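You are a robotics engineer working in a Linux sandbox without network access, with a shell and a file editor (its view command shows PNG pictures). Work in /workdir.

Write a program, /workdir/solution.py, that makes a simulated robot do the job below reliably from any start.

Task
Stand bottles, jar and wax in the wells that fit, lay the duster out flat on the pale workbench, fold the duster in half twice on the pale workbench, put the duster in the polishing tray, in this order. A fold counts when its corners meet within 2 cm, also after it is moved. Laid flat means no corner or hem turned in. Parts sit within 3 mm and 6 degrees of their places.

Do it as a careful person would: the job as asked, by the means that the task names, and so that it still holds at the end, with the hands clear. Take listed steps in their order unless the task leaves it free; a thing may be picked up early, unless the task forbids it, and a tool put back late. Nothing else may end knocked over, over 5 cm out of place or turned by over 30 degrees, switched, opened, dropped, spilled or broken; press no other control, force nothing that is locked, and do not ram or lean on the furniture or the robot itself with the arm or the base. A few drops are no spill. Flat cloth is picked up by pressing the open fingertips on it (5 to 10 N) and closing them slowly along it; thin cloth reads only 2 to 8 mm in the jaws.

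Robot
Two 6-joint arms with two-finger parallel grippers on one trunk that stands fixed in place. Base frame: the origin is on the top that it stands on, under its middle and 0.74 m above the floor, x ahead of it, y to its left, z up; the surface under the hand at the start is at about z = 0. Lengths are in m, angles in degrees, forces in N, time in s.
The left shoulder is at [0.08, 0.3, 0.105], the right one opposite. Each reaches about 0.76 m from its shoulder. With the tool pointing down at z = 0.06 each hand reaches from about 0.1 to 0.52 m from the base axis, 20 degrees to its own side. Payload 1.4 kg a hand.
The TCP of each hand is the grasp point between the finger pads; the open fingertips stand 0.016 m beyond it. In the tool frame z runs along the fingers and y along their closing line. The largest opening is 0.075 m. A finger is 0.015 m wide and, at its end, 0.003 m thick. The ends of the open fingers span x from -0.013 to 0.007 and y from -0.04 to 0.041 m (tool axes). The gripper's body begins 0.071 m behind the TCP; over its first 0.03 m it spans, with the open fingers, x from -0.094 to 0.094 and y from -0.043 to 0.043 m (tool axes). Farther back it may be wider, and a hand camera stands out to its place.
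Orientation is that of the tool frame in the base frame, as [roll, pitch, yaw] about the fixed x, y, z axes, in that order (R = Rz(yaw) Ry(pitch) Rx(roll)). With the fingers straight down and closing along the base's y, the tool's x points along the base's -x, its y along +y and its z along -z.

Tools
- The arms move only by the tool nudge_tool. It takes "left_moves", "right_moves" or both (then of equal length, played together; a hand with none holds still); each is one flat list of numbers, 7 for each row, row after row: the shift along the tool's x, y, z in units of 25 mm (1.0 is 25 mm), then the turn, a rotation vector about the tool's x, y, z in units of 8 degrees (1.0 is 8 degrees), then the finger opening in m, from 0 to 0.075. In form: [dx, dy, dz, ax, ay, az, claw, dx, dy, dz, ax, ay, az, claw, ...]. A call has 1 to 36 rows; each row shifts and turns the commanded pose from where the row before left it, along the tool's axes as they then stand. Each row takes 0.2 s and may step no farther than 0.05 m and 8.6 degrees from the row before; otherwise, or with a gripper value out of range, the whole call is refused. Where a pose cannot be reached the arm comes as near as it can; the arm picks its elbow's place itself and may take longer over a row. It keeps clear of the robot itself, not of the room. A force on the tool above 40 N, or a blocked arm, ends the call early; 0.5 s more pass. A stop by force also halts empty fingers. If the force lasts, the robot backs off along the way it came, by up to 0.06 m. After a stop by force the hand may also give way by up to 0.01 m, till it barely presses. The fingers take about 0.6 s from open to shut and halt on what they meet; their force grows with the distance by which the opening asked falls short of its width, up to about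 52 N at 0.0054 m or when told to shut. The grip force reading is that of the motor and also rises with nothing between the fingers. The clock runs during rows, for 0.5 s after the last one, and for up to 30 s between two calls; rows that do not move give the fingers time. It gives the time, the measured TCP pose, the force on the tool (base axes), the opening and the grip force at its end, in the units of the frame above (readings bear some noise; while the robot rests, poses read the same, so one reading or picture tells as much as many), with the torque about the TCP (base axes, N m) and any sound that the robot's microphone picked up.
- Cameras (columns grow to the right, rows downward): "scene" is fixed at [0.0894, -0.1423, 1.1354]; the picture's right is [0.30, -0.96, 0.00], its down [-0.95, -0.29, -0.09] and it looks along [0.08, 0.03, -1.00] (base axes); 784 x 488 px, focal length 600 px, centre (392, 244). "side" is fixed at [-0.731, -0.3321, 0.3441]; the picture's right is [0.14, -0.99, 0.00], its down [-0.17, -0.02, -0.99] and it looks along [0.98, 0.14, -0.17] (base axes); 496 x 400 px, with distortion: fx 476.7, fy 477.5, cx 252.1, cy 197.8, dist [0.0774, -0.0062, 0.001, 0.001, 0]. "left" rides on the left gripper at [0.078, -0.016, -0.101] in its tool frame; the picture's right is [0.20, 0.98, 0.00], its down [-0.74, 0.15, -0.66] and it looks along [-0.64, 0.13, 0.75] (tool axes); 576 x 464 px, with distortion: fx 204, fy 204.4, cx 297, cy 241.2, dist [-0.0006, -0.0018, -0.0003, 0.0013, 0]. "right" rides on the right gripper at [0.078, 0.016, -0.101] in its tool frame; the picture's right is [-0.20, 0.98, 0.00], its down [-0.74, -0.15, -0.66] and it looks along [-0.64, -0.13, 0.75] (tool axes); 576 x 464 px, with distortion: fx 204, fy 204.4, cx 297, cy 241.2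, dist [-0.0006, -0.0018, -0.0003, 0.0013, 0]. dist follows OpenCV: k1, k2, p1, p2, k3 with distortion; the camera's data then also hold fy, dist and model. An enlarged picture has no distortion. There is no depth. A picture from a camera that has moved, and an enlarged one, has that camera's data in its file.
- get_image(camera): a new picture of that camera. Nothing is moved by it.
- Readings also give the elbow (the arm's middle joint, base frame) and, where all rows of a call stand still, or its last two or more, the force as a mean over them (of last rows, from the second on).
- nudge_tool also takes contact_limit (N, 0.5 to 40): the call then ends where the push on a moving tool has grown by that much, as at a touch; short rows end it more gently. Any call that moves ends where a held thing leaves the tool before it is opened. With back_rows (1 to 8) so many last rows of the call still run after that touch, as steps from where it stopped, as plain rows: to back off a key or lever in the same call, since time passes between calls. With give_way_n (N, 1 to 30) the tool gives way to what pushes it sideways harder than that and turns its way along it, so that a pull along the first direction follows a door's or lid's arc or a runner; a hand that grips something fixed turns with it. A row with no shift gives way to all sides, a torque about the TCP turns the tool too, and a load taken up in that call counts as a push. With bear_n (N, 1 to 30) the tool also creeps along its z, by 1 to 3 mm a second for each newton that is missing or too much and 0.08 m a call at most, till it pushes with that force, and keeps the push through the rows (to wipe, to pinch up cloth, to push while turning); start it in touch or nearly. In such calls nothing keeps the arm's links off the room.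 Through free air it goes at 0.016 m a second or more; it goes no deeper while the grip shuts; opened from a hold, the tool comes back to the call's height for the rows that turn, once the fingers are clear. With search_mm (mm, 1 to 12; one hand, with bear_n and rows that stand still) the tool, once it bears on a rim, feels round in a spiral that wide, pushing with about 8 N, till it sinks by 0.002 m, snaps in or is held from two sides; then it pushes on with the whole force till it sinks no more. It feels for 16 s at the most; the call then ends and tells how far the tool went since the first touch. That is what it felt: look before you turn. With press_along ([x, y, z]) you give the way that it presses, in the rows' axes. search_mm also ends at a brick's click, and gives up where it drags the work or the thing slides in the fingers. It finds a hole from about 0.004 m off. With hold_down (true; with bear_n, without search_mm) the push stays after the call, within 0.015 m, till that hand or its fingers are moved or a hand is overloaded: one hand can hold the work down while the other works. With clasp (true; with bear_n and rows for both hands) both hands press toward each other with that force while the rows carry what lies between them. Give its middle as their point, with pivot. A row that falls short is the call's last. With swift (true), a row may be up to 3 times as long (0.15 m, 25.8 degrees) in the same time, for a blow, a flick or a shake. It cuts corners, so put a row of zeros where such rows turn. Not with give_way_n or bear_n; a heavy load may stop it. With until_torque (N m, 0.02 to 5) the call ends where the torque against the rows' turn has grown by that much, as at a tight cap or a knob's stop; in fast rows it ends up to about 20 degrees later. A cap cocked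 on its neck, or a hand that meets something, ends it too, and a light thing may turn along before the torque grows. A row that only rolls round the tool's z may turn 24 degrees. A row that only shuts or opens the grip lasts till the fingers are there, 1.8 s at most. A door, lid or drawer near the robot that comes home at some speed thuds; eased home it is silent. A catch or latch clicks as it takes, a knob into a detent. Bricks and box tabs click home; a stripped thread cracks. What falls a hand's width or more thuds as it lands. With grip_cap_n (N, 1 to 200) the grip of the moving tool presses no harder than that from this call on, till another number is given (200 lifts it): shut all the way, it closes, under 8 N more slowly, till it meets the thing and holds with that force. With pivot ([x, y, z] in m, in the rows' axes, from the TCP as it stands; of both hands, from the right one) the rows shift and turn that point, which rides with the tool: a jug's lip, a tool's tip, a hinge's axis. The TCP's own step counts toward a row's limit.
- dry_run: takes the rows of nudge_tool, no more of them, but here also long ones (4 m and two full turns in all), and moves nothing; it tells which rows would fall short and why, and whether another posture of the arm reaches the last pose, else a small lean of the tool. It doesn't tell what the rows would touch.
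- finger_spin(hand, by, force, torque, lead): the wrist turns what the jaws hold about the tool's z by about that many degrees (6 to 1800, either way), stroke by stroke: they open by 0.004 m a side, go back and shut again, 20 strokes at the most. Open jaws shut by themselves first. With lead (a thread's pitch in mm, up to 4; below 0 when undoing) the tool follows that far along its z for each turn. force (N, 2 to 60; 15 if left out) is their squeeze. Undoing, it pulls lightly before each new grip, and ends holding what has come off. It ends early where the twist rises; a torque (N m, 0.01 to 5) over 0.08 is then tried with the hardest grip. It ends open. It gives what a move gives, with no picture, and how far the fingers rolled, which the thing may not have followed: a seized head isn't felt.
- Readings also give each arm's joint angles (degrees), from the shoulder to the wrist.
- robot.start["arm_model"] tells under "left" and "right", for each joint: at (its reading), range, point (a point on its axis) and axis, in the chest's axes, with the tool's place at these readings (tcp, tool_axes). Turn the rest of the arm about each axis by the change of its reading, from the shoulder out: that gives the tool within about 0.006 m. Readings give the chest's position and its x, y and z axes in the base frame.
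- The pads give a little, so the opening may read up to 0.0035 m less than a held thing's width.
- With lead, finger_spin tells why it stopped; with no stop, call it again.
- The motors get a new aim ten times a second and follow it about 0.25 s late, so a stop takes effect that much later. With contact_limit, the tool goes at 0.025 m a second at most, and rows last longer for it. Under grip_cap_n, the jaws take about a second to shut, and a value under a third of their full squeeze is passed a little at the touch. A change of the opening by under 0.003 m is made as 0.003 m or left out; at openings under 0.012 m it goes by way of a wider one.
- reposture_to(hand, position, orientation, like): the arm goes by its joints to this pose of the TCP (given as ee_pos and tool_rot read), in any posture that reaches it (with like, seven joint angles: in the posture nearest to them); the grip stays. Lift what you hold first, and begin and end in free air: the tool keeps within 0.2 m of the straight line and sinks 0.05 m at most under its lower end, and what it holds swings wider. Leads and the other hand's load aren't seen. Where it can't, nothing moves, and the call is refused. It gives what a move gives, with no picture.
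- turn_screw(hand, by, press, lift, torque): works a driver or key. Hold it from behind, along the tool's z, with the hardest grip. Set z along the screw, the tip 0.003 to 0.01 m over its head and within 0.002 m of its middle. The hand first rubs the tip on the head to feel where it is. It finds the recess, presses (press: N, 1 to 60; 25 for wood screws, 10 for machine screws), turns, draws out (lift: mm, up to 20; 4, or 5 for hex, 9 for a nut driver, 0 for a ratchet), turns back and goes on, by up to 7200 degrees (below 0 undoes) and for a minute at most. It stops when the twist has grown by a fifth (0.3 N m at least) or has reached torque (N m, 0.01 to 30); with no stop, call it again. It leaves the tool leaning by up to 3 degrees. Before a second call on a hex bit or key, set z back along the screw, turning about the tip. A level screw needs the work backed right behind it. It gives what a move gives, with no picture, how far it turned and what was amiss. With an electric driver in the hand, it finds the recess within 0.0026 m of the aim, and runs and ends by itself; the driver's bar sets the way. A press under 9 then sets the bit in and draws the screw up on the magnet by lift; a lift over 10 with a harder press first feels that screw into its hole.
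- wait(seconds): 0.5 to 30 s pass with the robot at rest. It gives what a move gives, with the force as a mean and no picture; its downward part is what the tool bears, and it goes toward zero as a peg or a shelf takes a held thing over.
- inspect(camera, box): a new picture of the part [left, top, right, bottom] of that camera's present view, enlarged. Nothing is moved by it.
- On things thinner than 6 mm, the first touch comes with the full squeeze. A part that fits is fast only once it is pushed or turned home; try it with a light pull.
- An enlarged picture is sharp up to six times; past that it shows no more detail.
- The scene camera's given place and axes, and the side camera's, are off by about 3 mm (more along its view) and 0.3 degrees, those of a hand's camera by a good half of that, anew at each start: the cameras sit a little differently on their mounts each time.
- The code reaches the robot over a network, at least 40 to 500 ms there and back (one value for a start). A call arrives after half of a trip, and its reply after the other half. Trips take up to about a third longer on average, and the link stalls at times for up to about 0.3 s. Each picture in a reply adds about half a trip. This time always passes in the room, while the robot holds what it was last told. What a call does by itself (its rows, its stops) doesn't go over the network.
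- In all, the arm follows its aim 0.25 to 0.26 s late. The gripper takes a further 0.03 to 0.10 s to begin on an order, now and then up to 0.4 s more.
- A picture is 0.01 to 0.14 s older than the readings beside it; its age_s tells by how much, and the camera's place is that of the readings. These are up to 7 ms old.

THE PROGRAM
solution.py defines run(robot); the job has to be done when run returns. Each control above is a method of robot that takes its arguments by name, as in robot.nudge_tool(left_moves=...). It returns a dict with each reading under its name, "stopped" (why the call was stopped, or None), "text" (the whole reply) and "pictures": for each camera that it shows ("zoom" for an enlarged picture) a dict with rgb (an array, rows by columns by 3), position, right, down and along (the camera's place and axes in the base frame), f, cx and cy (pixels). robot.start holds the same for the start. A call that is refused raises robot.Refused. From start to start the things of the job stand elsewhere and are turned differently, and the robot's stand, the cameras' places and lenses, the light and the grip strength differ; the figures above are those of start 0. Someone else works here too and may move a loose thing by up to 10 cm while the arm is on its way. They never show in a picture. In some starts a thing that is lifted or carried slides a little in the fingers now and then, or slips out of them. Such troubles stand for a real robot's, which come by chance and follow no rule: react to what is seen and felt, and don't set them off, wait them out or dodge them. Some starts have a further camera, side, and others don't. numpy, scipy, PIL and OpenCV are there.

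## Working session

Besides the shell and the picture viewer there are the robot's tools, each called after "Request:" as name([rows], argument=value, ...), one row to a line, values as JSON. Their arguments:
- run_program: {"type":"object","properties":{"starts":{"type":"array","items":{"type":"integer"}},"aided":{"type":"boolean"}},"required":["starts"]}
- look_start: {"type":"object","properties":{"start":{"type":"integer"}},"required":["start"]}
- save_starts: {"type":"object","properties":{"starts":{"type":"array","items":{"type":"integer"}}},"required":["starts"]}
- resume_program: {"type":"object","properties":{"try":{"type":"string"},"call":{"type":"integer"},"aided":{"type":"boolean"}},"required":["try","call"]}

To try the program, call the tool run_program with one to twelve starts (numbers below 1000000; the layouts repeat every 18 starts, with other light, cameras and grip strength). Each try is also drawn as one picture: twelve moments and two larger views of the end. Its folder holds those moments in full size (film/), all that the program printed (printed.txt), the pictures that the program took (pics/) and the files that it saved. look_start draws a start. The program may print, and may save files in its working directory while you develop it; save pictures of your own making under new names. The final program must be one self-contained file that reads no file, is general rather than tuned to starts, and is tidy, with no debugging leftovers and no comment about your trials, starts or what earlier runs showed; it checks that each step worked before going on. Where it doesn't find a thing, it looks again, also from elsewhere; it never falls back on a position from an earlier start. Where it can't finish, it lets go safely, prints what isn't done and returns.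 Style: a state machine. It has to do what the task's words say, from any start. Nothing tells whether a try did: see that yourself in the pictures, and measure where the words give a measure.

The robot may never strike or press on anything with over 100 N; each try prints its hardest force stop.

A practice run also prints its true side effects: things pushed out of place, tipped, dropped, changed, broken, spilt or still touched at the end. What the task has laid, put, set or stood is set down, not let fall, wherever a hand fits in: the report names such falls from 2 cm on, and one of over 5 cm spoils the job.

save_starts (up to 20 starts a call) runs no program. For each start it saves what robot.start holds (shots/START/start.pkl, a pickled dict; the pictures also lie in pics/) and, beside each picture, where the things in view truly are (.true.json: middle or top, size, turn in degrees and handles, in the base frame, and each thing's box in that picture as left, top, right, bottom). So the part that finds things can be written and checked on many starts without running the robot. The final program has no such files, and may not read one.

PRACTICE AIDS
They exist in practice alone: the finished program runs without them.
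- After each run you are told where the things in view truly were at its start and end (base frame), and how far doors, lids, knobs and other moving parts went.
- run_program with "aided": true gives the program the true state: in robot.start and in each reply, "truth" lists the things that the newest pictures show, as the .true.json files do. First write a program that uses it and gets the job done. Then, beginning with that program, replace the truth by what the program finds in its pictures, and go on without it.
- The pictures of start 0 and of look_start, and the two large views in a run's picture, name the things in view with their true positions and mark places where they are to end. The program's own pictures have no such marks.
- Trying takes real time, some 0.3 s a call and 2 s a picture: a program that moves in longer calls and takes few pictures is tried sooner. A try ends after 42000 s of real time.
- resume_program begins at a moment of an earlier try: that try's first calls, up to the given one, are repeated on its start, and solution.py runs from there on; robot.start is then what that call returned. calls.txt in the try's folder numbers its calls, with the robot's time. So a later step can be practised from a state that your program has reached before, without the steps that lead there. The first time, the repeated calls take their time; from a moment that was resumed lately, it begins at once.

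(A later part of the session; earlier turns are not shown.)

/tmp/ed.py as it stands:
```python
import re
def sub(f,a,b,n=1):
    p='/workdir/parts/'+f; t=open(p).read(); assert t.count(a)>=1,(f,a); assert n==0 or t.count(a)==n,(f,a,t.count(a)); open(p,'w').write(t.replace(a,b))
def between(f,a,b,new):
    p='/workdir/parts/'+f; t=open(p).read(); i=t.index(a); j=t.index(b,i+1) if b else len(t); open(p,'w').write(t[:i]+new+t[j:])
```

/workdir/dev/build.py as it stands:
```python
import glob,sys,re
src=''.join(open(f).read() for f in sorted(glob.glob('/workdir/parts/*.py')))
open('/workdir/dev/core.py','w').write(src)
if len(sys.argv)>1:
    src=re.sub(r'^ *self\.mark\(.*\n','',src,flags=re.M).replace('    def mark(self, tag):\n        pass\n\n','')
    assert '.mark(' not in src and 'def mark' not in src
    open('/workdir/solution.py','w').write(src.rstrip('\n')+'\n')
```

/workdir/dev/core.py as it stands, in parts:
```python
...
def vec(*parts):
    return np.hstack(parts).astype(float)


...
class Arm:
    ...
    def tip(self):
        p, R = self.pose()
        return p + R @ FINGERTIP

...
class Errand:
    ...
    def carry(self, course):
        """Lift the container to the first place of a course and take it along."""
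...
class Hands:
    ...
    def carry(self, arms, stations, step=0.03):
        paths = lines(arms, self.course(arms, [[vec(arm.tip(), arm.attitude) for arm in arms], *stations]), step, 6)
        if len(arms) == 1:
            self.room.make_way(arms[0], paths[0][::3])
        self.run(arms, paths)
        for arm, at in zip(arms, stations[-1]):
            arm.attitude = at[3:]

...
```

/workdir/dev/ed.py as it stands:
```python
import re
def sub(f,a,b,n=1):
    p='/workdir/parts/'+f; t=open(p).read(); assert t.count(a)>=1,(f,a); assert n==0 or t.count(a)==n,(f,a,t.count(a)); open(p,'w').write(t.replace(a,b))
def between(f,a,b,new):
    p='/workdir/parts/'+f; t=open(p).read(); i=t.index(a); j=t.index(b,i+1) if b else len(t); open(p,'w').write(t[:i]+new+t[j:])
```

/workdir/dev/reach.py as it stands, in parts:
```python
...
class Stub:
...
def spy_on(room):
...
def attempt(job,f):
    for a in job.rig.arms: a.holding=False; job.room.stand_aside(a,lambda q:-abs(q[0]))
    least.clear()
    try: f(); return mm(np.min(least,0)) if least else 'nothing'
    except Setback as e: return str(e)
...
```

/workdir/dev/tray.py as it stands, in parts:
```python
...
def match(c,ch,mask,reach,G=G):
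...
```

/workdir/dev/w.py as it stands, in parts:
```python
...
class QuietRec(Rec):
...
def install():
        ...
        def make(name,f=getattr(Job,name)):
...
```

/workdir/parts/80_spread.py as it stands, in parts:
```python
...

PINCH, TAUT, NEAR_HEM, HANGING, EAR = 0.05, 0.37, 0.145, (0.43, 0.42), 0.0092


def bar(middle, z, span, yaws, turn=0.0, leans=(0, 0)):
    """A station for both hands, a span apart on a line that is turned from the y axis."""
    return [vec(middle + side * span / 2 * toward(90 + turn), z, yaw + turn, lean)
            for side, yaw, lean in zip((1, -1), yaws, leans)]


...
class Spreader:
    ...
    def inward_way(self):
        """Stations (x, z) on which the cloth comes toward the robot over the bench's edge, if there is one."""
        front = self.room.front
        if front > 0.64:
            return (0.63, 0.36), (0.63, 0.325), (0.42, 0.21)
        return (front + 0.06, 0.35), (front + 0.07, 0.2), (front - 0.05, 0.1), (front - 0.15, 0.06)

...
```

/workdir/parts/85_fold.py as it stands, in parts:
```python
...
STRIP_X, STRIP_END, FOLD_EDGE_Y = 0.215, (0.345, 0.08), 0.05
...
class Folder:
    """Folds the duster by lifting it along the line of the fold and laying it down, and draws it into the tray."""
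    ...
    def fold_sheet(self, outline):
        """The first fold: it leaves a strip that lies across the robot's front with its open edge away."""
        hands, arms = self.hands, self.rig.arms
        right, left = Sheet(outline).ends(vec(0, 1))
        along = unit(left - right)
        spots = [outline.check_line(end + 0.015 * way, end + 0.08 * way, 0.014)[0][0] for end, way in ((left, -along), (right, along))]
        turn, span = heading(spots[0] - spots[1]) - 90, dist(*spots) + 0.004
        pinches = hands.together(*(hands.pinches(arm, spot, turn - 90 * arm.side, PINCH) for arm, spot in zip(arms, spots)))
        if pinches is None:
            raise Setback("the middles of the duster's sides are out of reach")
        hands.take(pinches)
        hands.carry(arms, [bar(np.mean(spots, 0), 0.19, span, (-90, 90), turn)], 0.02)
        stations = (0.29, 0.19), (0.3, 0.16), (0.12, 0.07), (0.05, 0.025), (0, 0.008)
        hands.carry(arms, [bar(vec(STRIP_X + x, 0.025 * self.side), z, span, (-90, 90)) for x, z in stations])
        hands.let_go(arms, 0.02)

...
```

View /workdir/view/m.png

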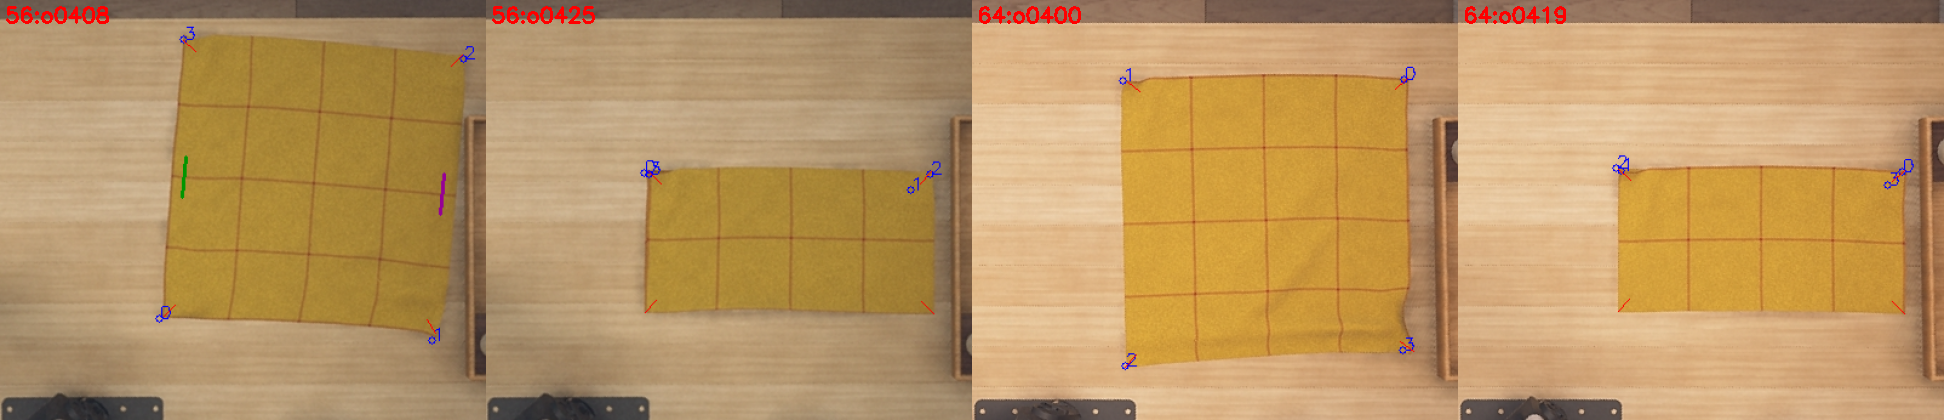

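```bash
cd /workdir; cat > dev/f1.py <<'EOF'
"""fold-1 results: per end, lower (near) corner relative to upper, and how these corners stood before"""
import sys,re,glob,os
import numpy as np
for d in sorted(d for r in sys.argv[1:] for d in glob.glob(f'/workdir/runs/{r}_start*')):
    if not os.path.exists(d+'/log.txt'): continue
    state=''; before=None; how=''
    for l in open(d+'/log.txt'):
        m=re.match(r'(\d+) == (\w+)',l)
        if m: state=m[2]
        if re.match(r'\d+ take',l) and state=='spread_duster': how='hem' if 'HEM' in l else 'tip'
        if re.match(r'\d+ wipe',l): how+='W'
        m=re.match(r'(\d+) see (\S+) (\S+) top (\S+) share (\S+) (\S+) stray (\d+)',l)
        if not m: continue
        C=np.array(eval(m[2]))
        if state=='fold_once': before=C; n0=m[1]
        elif before is not None and float(m[5])<0.6:
            side=np.sign(C[:,1].mean()); out=[]
            for e in(-1,1):
                k=np.argsort(e*side*-before[:,1])[:2]; lo,up=k[np.argsort(before[k,0])]
                D=C[lo]-C[up]; g=np.linalg.norm(D)
                out.append('%s %2d%s lo-up[%3d,%3d] z%2d,%2d was z%2d,%2d'%('moved' if e<0 else 'lying',g,'*' if g>17 else ' ',D[0],-e*side*D[1],C[lo,2],C[up,2],before[lo,2],before[up,2]))
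            print('%-12s'%d[14:],n0,m[1],'%-5s'%how,' | '.join(out)); before=None
EOF
python3 dev/f1.py '13?' '14?' | tail -70
```

```text
143_start18  787 804 hemW  moved  2  lo-up[ -2, -1] z 1, 1 was z 2, 1 | lying 16  lo-up[ -9, 13] z13,18 was z 1, 1
143_start19  501 517 tip   moved  2  lo-up[  2,  0] z 1, 2 was z 3, 1 | lying  9  lo-up[  3, -5] z 1, 8 was z 1, 5
143_start20  396 413 tip   moved  4  lo-up[ -2, -3] z 1, 3 was z 1, 2 | lying  6  lo-up[  0,  6] z 2, 3 was z 1, 1
143_start21  433 451 hem   moved  4  lo-up[ -2, -4] z 3, 4 was z 6, 1 | lying 12  lo-up[ -2, 12] z 1, 1 was z 1, 1
143_start23  372 390 hem   moved 10  lo-up[ -1, -6] z 1,10 was z 6, 3 | lying  2  lo-up[  2,  1] z 3, 4 was z 1, 3
143_start23  568 586 hemW  moved  4  lo-up[ -3,  3] z 5, 7 was z 1, 1 | lying 10  lo-up[  0, -2] z 3,13 was z 1,11
143_start32  382 400 tip   moved  4  lo-up[ -1, -4] z 1, 1 was z 1, 1 | lying  8  lo-up[ -1,  8] z 1, 1 was z 1, 1
143_start32  522 540 hem   moved  4  lo-up[  0,  4] z 1, 1 was z 3, 1 | lying  3  lo-up[ -2,  2] z 1, 3 was z 4, 1
143_start35  384 402 hemW  moved  1  lo-up[ -1, -1] z 1, 1 was z 2, 1 | lying  9  lo-up[ -4,  9] z 1, 2 was z 1, 1
143_start40  594 611 tipW  moved 15  lo-up[-11, 11] z14,15 was z15, 1 | lying 11  lo-up[  4, -3] z 1,11 was z 3, 9
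147_start44  341 358 hem   moved  5  lo-up[ -4, -1] z 4, 7 was z 4, 6 | lying 10  lo-up[ -2, 10] z 1, 3 was z 1, 1
147_start45  528 546 hem   moved  6  lo-up[ -2,  5] z10,14 was z 1, 3 | lying  3  lo-up[  0,  0] z 1, 4 was z 2, 1
147_start54  421 438 hem   moved 13  lo-up[  1, -1] z 1,14 was z 1,13 | lying 13  lo-up[ -1, 12] z 3,10 was z 2, 9
147_start56  408 425 hem   moved 30* lo-up[-19, 24] z 1, 4 was z 9, 3 | lying  8  lo-up[  1, -5] z 1, 8 was z11, 6
147_start57  331 348 hem   moved  1  lo-up[ -1,  1] z 1, 2 was z 1, 1 | lying  3  lo-up[ -3,  2] z 1, 2 was z 1, 1
147_start58  436 452 hem   moved  5  lo-up[ -1,  5] z 1, 3 was z 2, 1 | lying 12  lo-up[ -3,-12] z 4, 1 was z 7, 1
147_start60  509 524 hem   moved  6  lo-up[ -2,  6] z 4, 6 was z 1, 1 | lying 14  lo-up[  3, -5] z 2,15 was z 1,12
147_start61  309 327 hem   moved 11  lo-up[ -4,  0] z 1,12 was z 6, 7 | lying  5  lo-up[ -3,  4] z 1, 1 was z 6, 1
147_start64  401 419 tip   moved 25* lo-up[-17, 18] z 1, 8 was z18, 5 | lying 12  lo-up[  3, -5] z 5,16 was z 1,15
147_start65  547 564 hem   moved  5  lo-up[ -3,  5] z 1, 1 was z 4, 1 | lying 24* lo-up[  5, -9] z 1,23 was z 8,19
```

```bash
cd /workdir; for s in 44 45 54 56 57 58 60 61 64 65; do echo "## $s"; grep -E " see " runs/147_start$s/log.txt | awk '$8>0.9' | cut -c1-150 | uniq -f2 | tail -3; done
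```

```text
## 44
340 see [[533,205,1],[528,-147,6],[182,-143,4],[183,199,1]] 0.98 top 0.01 share 0.96 [348,351,344,351] stray 9 [5,2,4,7] whole 1 [352, 494, 350, 346, 
341 see [[533,205,1],[528,-147,6],[182,-143,4],[183,199,1]] 0.98 top 0.01 share 0.96 [347,351,344,351] stray 9 [5,1,3,7] whole 1 [352, 494, 350, 346, 
## 45
479 see [[522,-164,3],[527,186,1],[184,202,6],[198,-124,1]] 0.95 top 0.013 share 0.93 [335,352,342,340] stray 12 [10,3,7,2] whole 1 [350, 498, 326, 34
527 see [[499,-185,3],[528,167,1],[185,196,2],[169,-140,1]] 0.97 top 0.016 share 0.94 [342,349,344,341] stray 8 [5,6,6,2] whole 1 [353, 493, 333, 344,
528 see [[499,-185,3],[528,167,1],[185,196,2],[169,-140,1]] 0.97 top 0.016 share 0.94 [342,348,344,341] stray 8 [5,6,6,2] whole 1 [353, 493, 333, 344,
## 54
373 see [[525,155,1],[525,-197,1],[173,-203,1],[197,147,1]] 0.96 top 0.017 share 0.93 [345,352,324,354] stray 18 [6,3,2,3] whole 1 [352, 502, 328, 352
420 see [[189,142,1],[179,-200,2],[526,-224,9],[533,130,13]] 0.98 top 0.013 share 0.96 [346,352,346,349] stray 8 [6,1,6,2] whole 1 [342, 497, 344, 347
421 see [[189,142,1],[179,-200,2],[526,-224,9],[533,130,13]] 0.98 top 0.013 share 0.96 [346,352,346,349] stray 8 [7,1,5,2] whole 1 [342, 497, 344, 347
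## 56
407 see [[194,203,11],[167,-135,9],[515,-173,3],[539,173,6]] 0.97 top 0.011 share 0.96 [340,350,353,350] stray 10 [6,4,3,3] whole 1 [339, 494, 346, 35
408 see [[194,203,11],[167,-135,9],[515,-173,3],[539,173,6]] 0.97 top 0.011 share 0.96 [340,350,352,350] stray 10 [6,3,3,3] whole 1 [339, 494, 346, 35
## 57
330 see [[531,208,1],[528,-144,1],[179,-141,1],[182,210,1]] 1.0 top 0.007 share 0.98 [349,352,348,354] stray 5 [6,3,3,5] whole 1 [352, 495, 349, 349, 
331 see [[531,208,1],[528,-144,1],[179,-141,1],[182,210,1]] 1.0 top 0.007 share 0.98 [349,352,348,354] stray 5 [4,3,3,5] whole 1 [352, 495, 349, 349, 
## 58
391 see [[540,-100,9],[476,240,1],[157,180,3],[192,-145,1]] 0.95 top 0.017 share 0.92 [336,353,353,324] stray 25 [1,0,3,7] whole 1 [346, 474, 350, 324
435 see [[528,-138,1],[528,206,1],[179,214,7],[180,-134,2]] 0.98 top 0.01 share 0.97 [351,347,347,353] stray 8 [9,5,7,7] whole 1 [344, 495, 348, 349, 
436 see [[528,-138,1],[528,206,1],[179,214,7],[180,-134,2]] 0.98 top 0.01 share 0.97 [350,346,347,354] stray 9 [9,5,7,6] whole 1 [344, 495, 348, 349, 
## 60
444 see [[531,191,3],[181,190,1],[171,-155,5],[513,-153,17]] 0.98 top 0.017 share 0.98 [351,350,347,355] stray 11 [4,9,14,3] whole 0 [350, 499, 344, 3
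508 see [[168,195,1],[513,198,12],[523,-149,1],[198,-141,1]] 0.98 top 0.013 share 0.98 [357,353,353,349] stray 13 [4,6,2,6] whole 1 [345, 494, 337, 34
509 see [[168,195,1],[513,198,12],[523,-149,1],[198,-141,1]] 0.98 top 0.013 share 0.98 [357,353,353,349] stray 13 [4,6,2,7] whole 1 [345, 494, 337, 34
## 61
308 see [[549,200,1],[533,-149,7],[192,-134,6],[199,209,6]] 0.98 top 0.01 share 0.96 [345,350,345,350] stray 8 [6,0,2,2] whole 1 [349, 488, 350, 341, 
309 see [[549,200,1],[533,-149,7],[192,-134,6],[199,209,6]] 0.98 top 0.01 share 0.96 [346,350,345,350] stray 8 [6,0,3,2] whole 1 [349, 488, 350, 341, 
## 64
400 see [[490,-134,5],[488,214,15],[135,211,1],[155,-133,18]] 0.98 top 0.018 share 0.97 [351,337,354,355] stray 10 [2,2,1,6] whole 1 [348, 495, 335, 3
401 see [[490,-134,5],[488,214,15],[135,211,1],[155,-133,18]] 0.98 top 0.018 share 0.97 [351,337,354,355] stray 10 [4,2,1,5] whole 1 [348, 495, 335, 3
## 65
499 see [[524,205,5],[518,-149,1],[178,-143,3],[203,203,1]] 0.97 top 0.017 share 0.96 [350,354,343,349] stray 13 [3,2,2,2] whole 1 [354, 490, 321, 340
546 see [[185,208,8],[178,-131,4],[523,-150,1],[516,196,19]] 0.96 top 0.019 share 0.95 [349,352,344,342] stray 11 [5,5,6,3] whole 1 [339, 492, 331, 34
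547 see [[185,208,8],[178,-131,4],[523,-150,1],[516,196,19]] 0.96 top 0.019 share 0.95 [349,352,344,342] stray 11 [3,5,6,2] whole 1 [339, 492, 331, 34
```

```bash
cd /workdir
cat > dev/e53.py <<'EOF'
from ed import *
f='/workdir/parts/85_fold.py'
sub(f,'''        """The first fold: it leaves a strip that lies across the robot's front with its open edge away."""
        hands, arms = self.hands, self.rig.arms
''','''        """The first fold: it leaves a strip that lies across the robot's front with its open edge away.

        Where the bench's edge is within reach, the strip is drawn in over it, so that no corner lands turned under.
        """
        hands, arms, front = self.hands, self.rig.arms, self.room.front
''')
sub(f,'''        stations = (0.29, 0.19), (0.3, 0.16), (0.12, 0.07), (0.05, 0.025), (0, 0.008)
        hands.carry(arms, [bar(vec(STRIP_X + x, 0.025 * self.side), z, span, (-90, 90)) for x, z in stations])
''','''        if front > EDGE_IN_REACH:
            stations = (0.505, 0.19), (0.515, 0.16), (0.335, 0.07)
        else:
            stations = (front + 0.04, 0.2), (front + 0.045, 0.11), (front - 0.07, 0.06)
        hands.carry(arms, [bar(vec(x, 0.025 * self.side), z, span, (-90, 90))
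                           for x, z in (*stations, (STRIP_X + 0.05, 0.025), (STRIP_X, 0.008))])
''')
f='/workdir/parts/80_spread.py'
sub(f,"        if front > 0.64:","        if front > EDGE_IN_REACH:")
sub(f,"PINCH, TAUT, NEAR_HEM, HANGING, EAR = 0.05, 0.37, 0.145, (0.43, 0.42), 0.0092\n","PINCH, TAUT, EAR = 0.05, 0.37, 0.0092\nNEAR_HEM, HANGING, EDGE_IN_REACH = 0.145, (0.43, 0.42), 0.64\n")
EOF
cd dev; python3 e53.py; cd ..; python3 dev/build.py; cat > dev/t56.py <<'EOF'
from reach import *
install()
for st in(9,0,1,3,5):
    job,fake=make(st); room=job.room; s=room.open_side; F=Folder(job.hands); spy_on(room); fake.thick=0.0019
    Stub.check_line=lambda o,a,b,r:([a],1)
    for fr in (room.front,0.635) if st==9 else (room.front,):
        room.front=fr
        print(st,s,'%.3f'%room.front,[attempt(job,lambda:F.fold_sheet(Stub(vec(.35+dx,.03*s),(.35,.35),t))) for dx,t in((0,0),(-.03,8),(.02,-8))])
        print([ (np.round(a.tip(),3)) for a in job.rig.arms])
EOF
dev/py dev/t56.py; grep HOOK /tmp/off/log.txt | sort | uniq -c | sort -rn | head
```

```text
9 1 0.558 ['[34,68,57,4]', '[34,68,57,4]', '[34,68,57,5]']
[array([0.215, 0.187, 0.048]), array([ 0.215, -0.137,  0.048])]
9 1 0.635 ['[34,68,57,4]', '[34,68,57,4]', '[34,68,57,5]']
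[array([0.215, 0.187, 0.048]), array([ 0.215, -0.137,  0.048])]
0 -1 0.658 ['[14,68,57,4]', '[14,68,57,4]', '[14,68,57,4]']
[array([0.215, 0.137, 0.048]), array([ 0.215, -0.187,  0.048])]
1 1 0.458 ['[31,68,57,4]', '[27,68,57,4]', '[43,68,57,5]']
[array([0.215, 0.187, 0.048]), array([ 0.215, -0.137,  0.048])]
3 1 0.598 ['[34,68,57,4]', '[34,68,57,4]', '[34,68,57,5]']
[array([0.215, 0.187, 0.048]), array([ 0.215, -0.137,  0.048])]
5 1 0.503 ['[34,68,57,4]', '[34,68,57,4]', '[34,68,57,5]']
[array([0.215, 0.187, 0.048]), array([ 0.215, -0.137,  0.048])]Traceback (most recent call last):
  File "/workdir/dev/e53.py", line 3, in <module>
    sub(f,'''        """The first fold: it leaves a strip that lies across the robot's front with its open edge away."""
    ~~~^^^^^^^^^^^^^^^^^^^^^^^^^^^^^^^^^^^^^^^^^^^^^^^^^^^^^^^^^^^^^^^^^^^^^^^^^^^^^^^^^^^^^^^^^^^^^^^^^^^^^^^^^^^^^^^^^
            hands, arms = self.hands, self.rig.arms
            ^^^^^^^^^^^^^^^^^^^^^^^^^^^^^^^^^^^^^^^
    ...<4 lines>...
            hands, arms, front = self.hands, self.rig.arms, self.room.front
            ^^^^^^^^^^^^^^^^^^^^^^^^^^^^^^^^^^^^^^^^^^^^^^^^^^^^^^^^^^^^^^^
    ''')
    ^^^^
  File "/workdir/dev/ed.py", line 3, in sub
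    p='/workdir/parts/'+f; t=open(p).read(); assert t.count(a)>=1,(f,a); assert n==0 or t.count(a)==n,(f,a,t.count(a)); open(p,'w').write(t.replace(a,b))
                             ~~~~^^^
FileNotFoundError: [Errno 2] No such file or directory: '/workdir/parts//workdir/parts/85_fold.py'
```

```bash
cd /workdir; sed -i 's#/workdir/parts/##' dev/e53.py; cd dev; python3 e53.py; cd ..; python3 dev/build.py; dev/py dev/t56.py; sed -n 1,75p parts/40_room.py; grep -h "slid" runs/14[37]_start*/log.txt | awk '{print $NF}' | sort | uniq -c | tr '\n' ' '
```

```text
9 1 0.558 ['[34,68,57,5]', '[34,68,57,5]', '[34,68,57,5]']
[array([0.215, 0.187, 0.048]), array([ 0.215, -0.137,  0.048])]
9 1 0.635 ['[34,68,57,5]', '[34,68,57,5]', '[34,68,57,5]']
[array([0.215, 0.187, 0.048]), array([ 0.215, -0.137,  0.048])]
0 -1 0.658 ['[14,68,57,4]', '[14,68,57,4]', '[14,68,57,4]']
[array([0.215, 0.137, 0.048]), array([ 0.215, -0.187,  0.048])]
1 1 0.458 ['[31,68,57,5]', '[27,68,57,5]', '[43,68,57,5]']
[array([0.215, 0.187, 0.048]), array([ 0.215, -0.137,  0.048])]
3 1 0.598 ['[34,68,57,5]', '[34,68,57,5]', '[34,68,57,5]']
[array([0.215, 0.187, 0.048]), array([ 0.215, -0.137,  0.048])]
5 1 0.503 ['[34,68,57,5]', '[34,68,57,4]', '[34,68,57,5]']
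[array([0.215, 0.187, 0.048]), array([ 0.215, -0.137,  0.048])]
# ------------------------------------------------------------------- the room

RAISED = [(-35, 75, 60), (-10, 70, 70), (-25, 105, 70), (-10, 35, 65), (20, 45, 70), (-25, 55, 65)]
BACK_LIMIT, FRONT_LIMIT, SIDE_LIMIT, CLUTTER_TOP, OVERHEAD = -0.17, 0.72, 0.43, 0.28, 0.9


def yellower_than_wood(rgb, bench):
    """How much yellower each cell is than the wood among the bench's cells: cloth is more so, grey things are less."""
    yellow, wood = tints(rgb, 0.7)[2], 0.3
    for window in (0.2, 0.1):
        wood = np.median(np.append(yellow[bench & (abs(yellow - wood) < window)], wood))
    return yellow - wood


def prism_gap(level_gap, z, top):
    return np.hypot(level_gap, np.maximum(z - top, 0))


def ball_gap(ours, theirs):
    return float((np.linalg.norm(ours[0][:, None] - theirs[0], axis=2) - ours[1][:, None] - theirs[1]).min())


class Room:
    """What the arms must keep clear of, and the ways round it."""

    def __init__(self, rig, tray):
        self.rig, self.tray = rig, tray
        self.grid = Grid([-0.25, -1.0], [0.8, 1.0], 0.005)
        self.bare, self.overseen = np.zeros((2, *self.grid.shape), bool)
        self.clutter_gap = np.ones(self.grid.shape)
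        self.front, self.open_side = FRONT_LIMIT, 0
        self.random = np.random.default_rng(0)

    def survey(self, cam):
        """Note what a picture shows of the bench: its bare parts, its front edge and the clutter at its sides."""
        rgb, seen = self.grid.picture(cam)
        x, y = np.moveaxis(self.grid.places(), -1, 0)
        seen &= np.hypot(x - cam["position"][0], y - cam["position"][1]) < 2.2 * cam["position"][2]
        bench = seen & (self.bare if self.bare.any() else x < 0.45)
        if bench.sum() < 1000:
            return
        bare = ndimage.binary_opening(seen & (yellower_than_wood(rgb, bench) > -0.085), iterations=2)
        overhead = cam["position"][2] > OVERHEAD
        self.overseen |= seen & overhead
        self.bare |= bare & (overhead | ~self.overseen | (abs(y) > SIDE_LIMIT))
        shares = self.bare[:, abs(y[0]) < SIDE_LIMIT].mean(1)
        self.front = float(x[(x[:, 0] > 0.4) & (shares < 0.3) | (x[:, 0] > FRONT_LIMIT), 0][0]) - 0.012
        clutter = ~self.bare & (abs(y) > SIDE_LIMIT + 0.07) & (x < self.front - 0.03)
        self.clutter_gap = ndimage.distance_transform_edt(~ndimage.binary_opening(clutter)) * self.grid.cell

    def clearance(self, arm, q, width=OPEN, touching=False, spare=None, others=True):
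        """Least gap between an arm and its surroundings; touching fingers may be at bench or tray."""
        centres, radii = arm.spheres(q, width)
        x, y, z = centres.T
        low = np.minimum(z, prism_gap(self.tray.gap(centres), z, RIM_TOP))
        low[:4] += touching
        gaps = [low, x - BACK_LIMIT, FRONT_LIMIT - x, np.hypot(x, y) - 0.045,
                prism_gap(self.grid.read(self.clutter_gap, centres), z, CLUTTER_TOP)]
        gaps += [SIDE_LIMIT - side * y for side in (1, -1) if side != self.open_side]
        gaps += [prism_gap(np.maximum(np.hypot(x - t.foot[0], y - t.foot[1]) - t.radius, 0), z, t.foot[2] + t.height)
                 for t in self.tray.containers if t.foot is not None and t is not spare]
        for other in self.rig.arms:
            mount = prism_gap(np.maximum(np.hypot(x - other.axis[0], y - other.axis[1]) - 0.05, 0), z, 0.14)
            plate = np.linalg.norm(np.maximum(abs(centres[:, :2] - other.axis[:2]) - [0.04, 0.1], 0), axis=1)
            gaps += [np.minimum(mount, prism_gap(plate, z, 0.02)) + (np.arange(len(z)) > 19)]
            if others and other is not arm:
                theirs, sizes = other.resting_spheres()
                gaps.append((np.linalg.norm(centres[:, None] - theirs, axis=2) - sizes).min(1) - 0.02)
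        wrist_ahead = (chain(arm.axis, q)[2][3] - arm.axis)[:2] @ toward(q[0])
        return float(min((np.min(gaps, 0) - radii).min(), wrist_ahead - 0.005))

    def route(self, arm, goal, margin):
        """A joint path to the goal that keeps its distance, by way of raised postures if need be."""
        if not arm.fell_short:
            arm.aim = arm.motor_pose()
      1 0.453       1 0.458       2 0.503       1 0.548       3 0.553       5 0.558       1 0.563       1 0.593       2 0.598       2 0.603       1 0.608       3 0.713       4 stand_containers 
```

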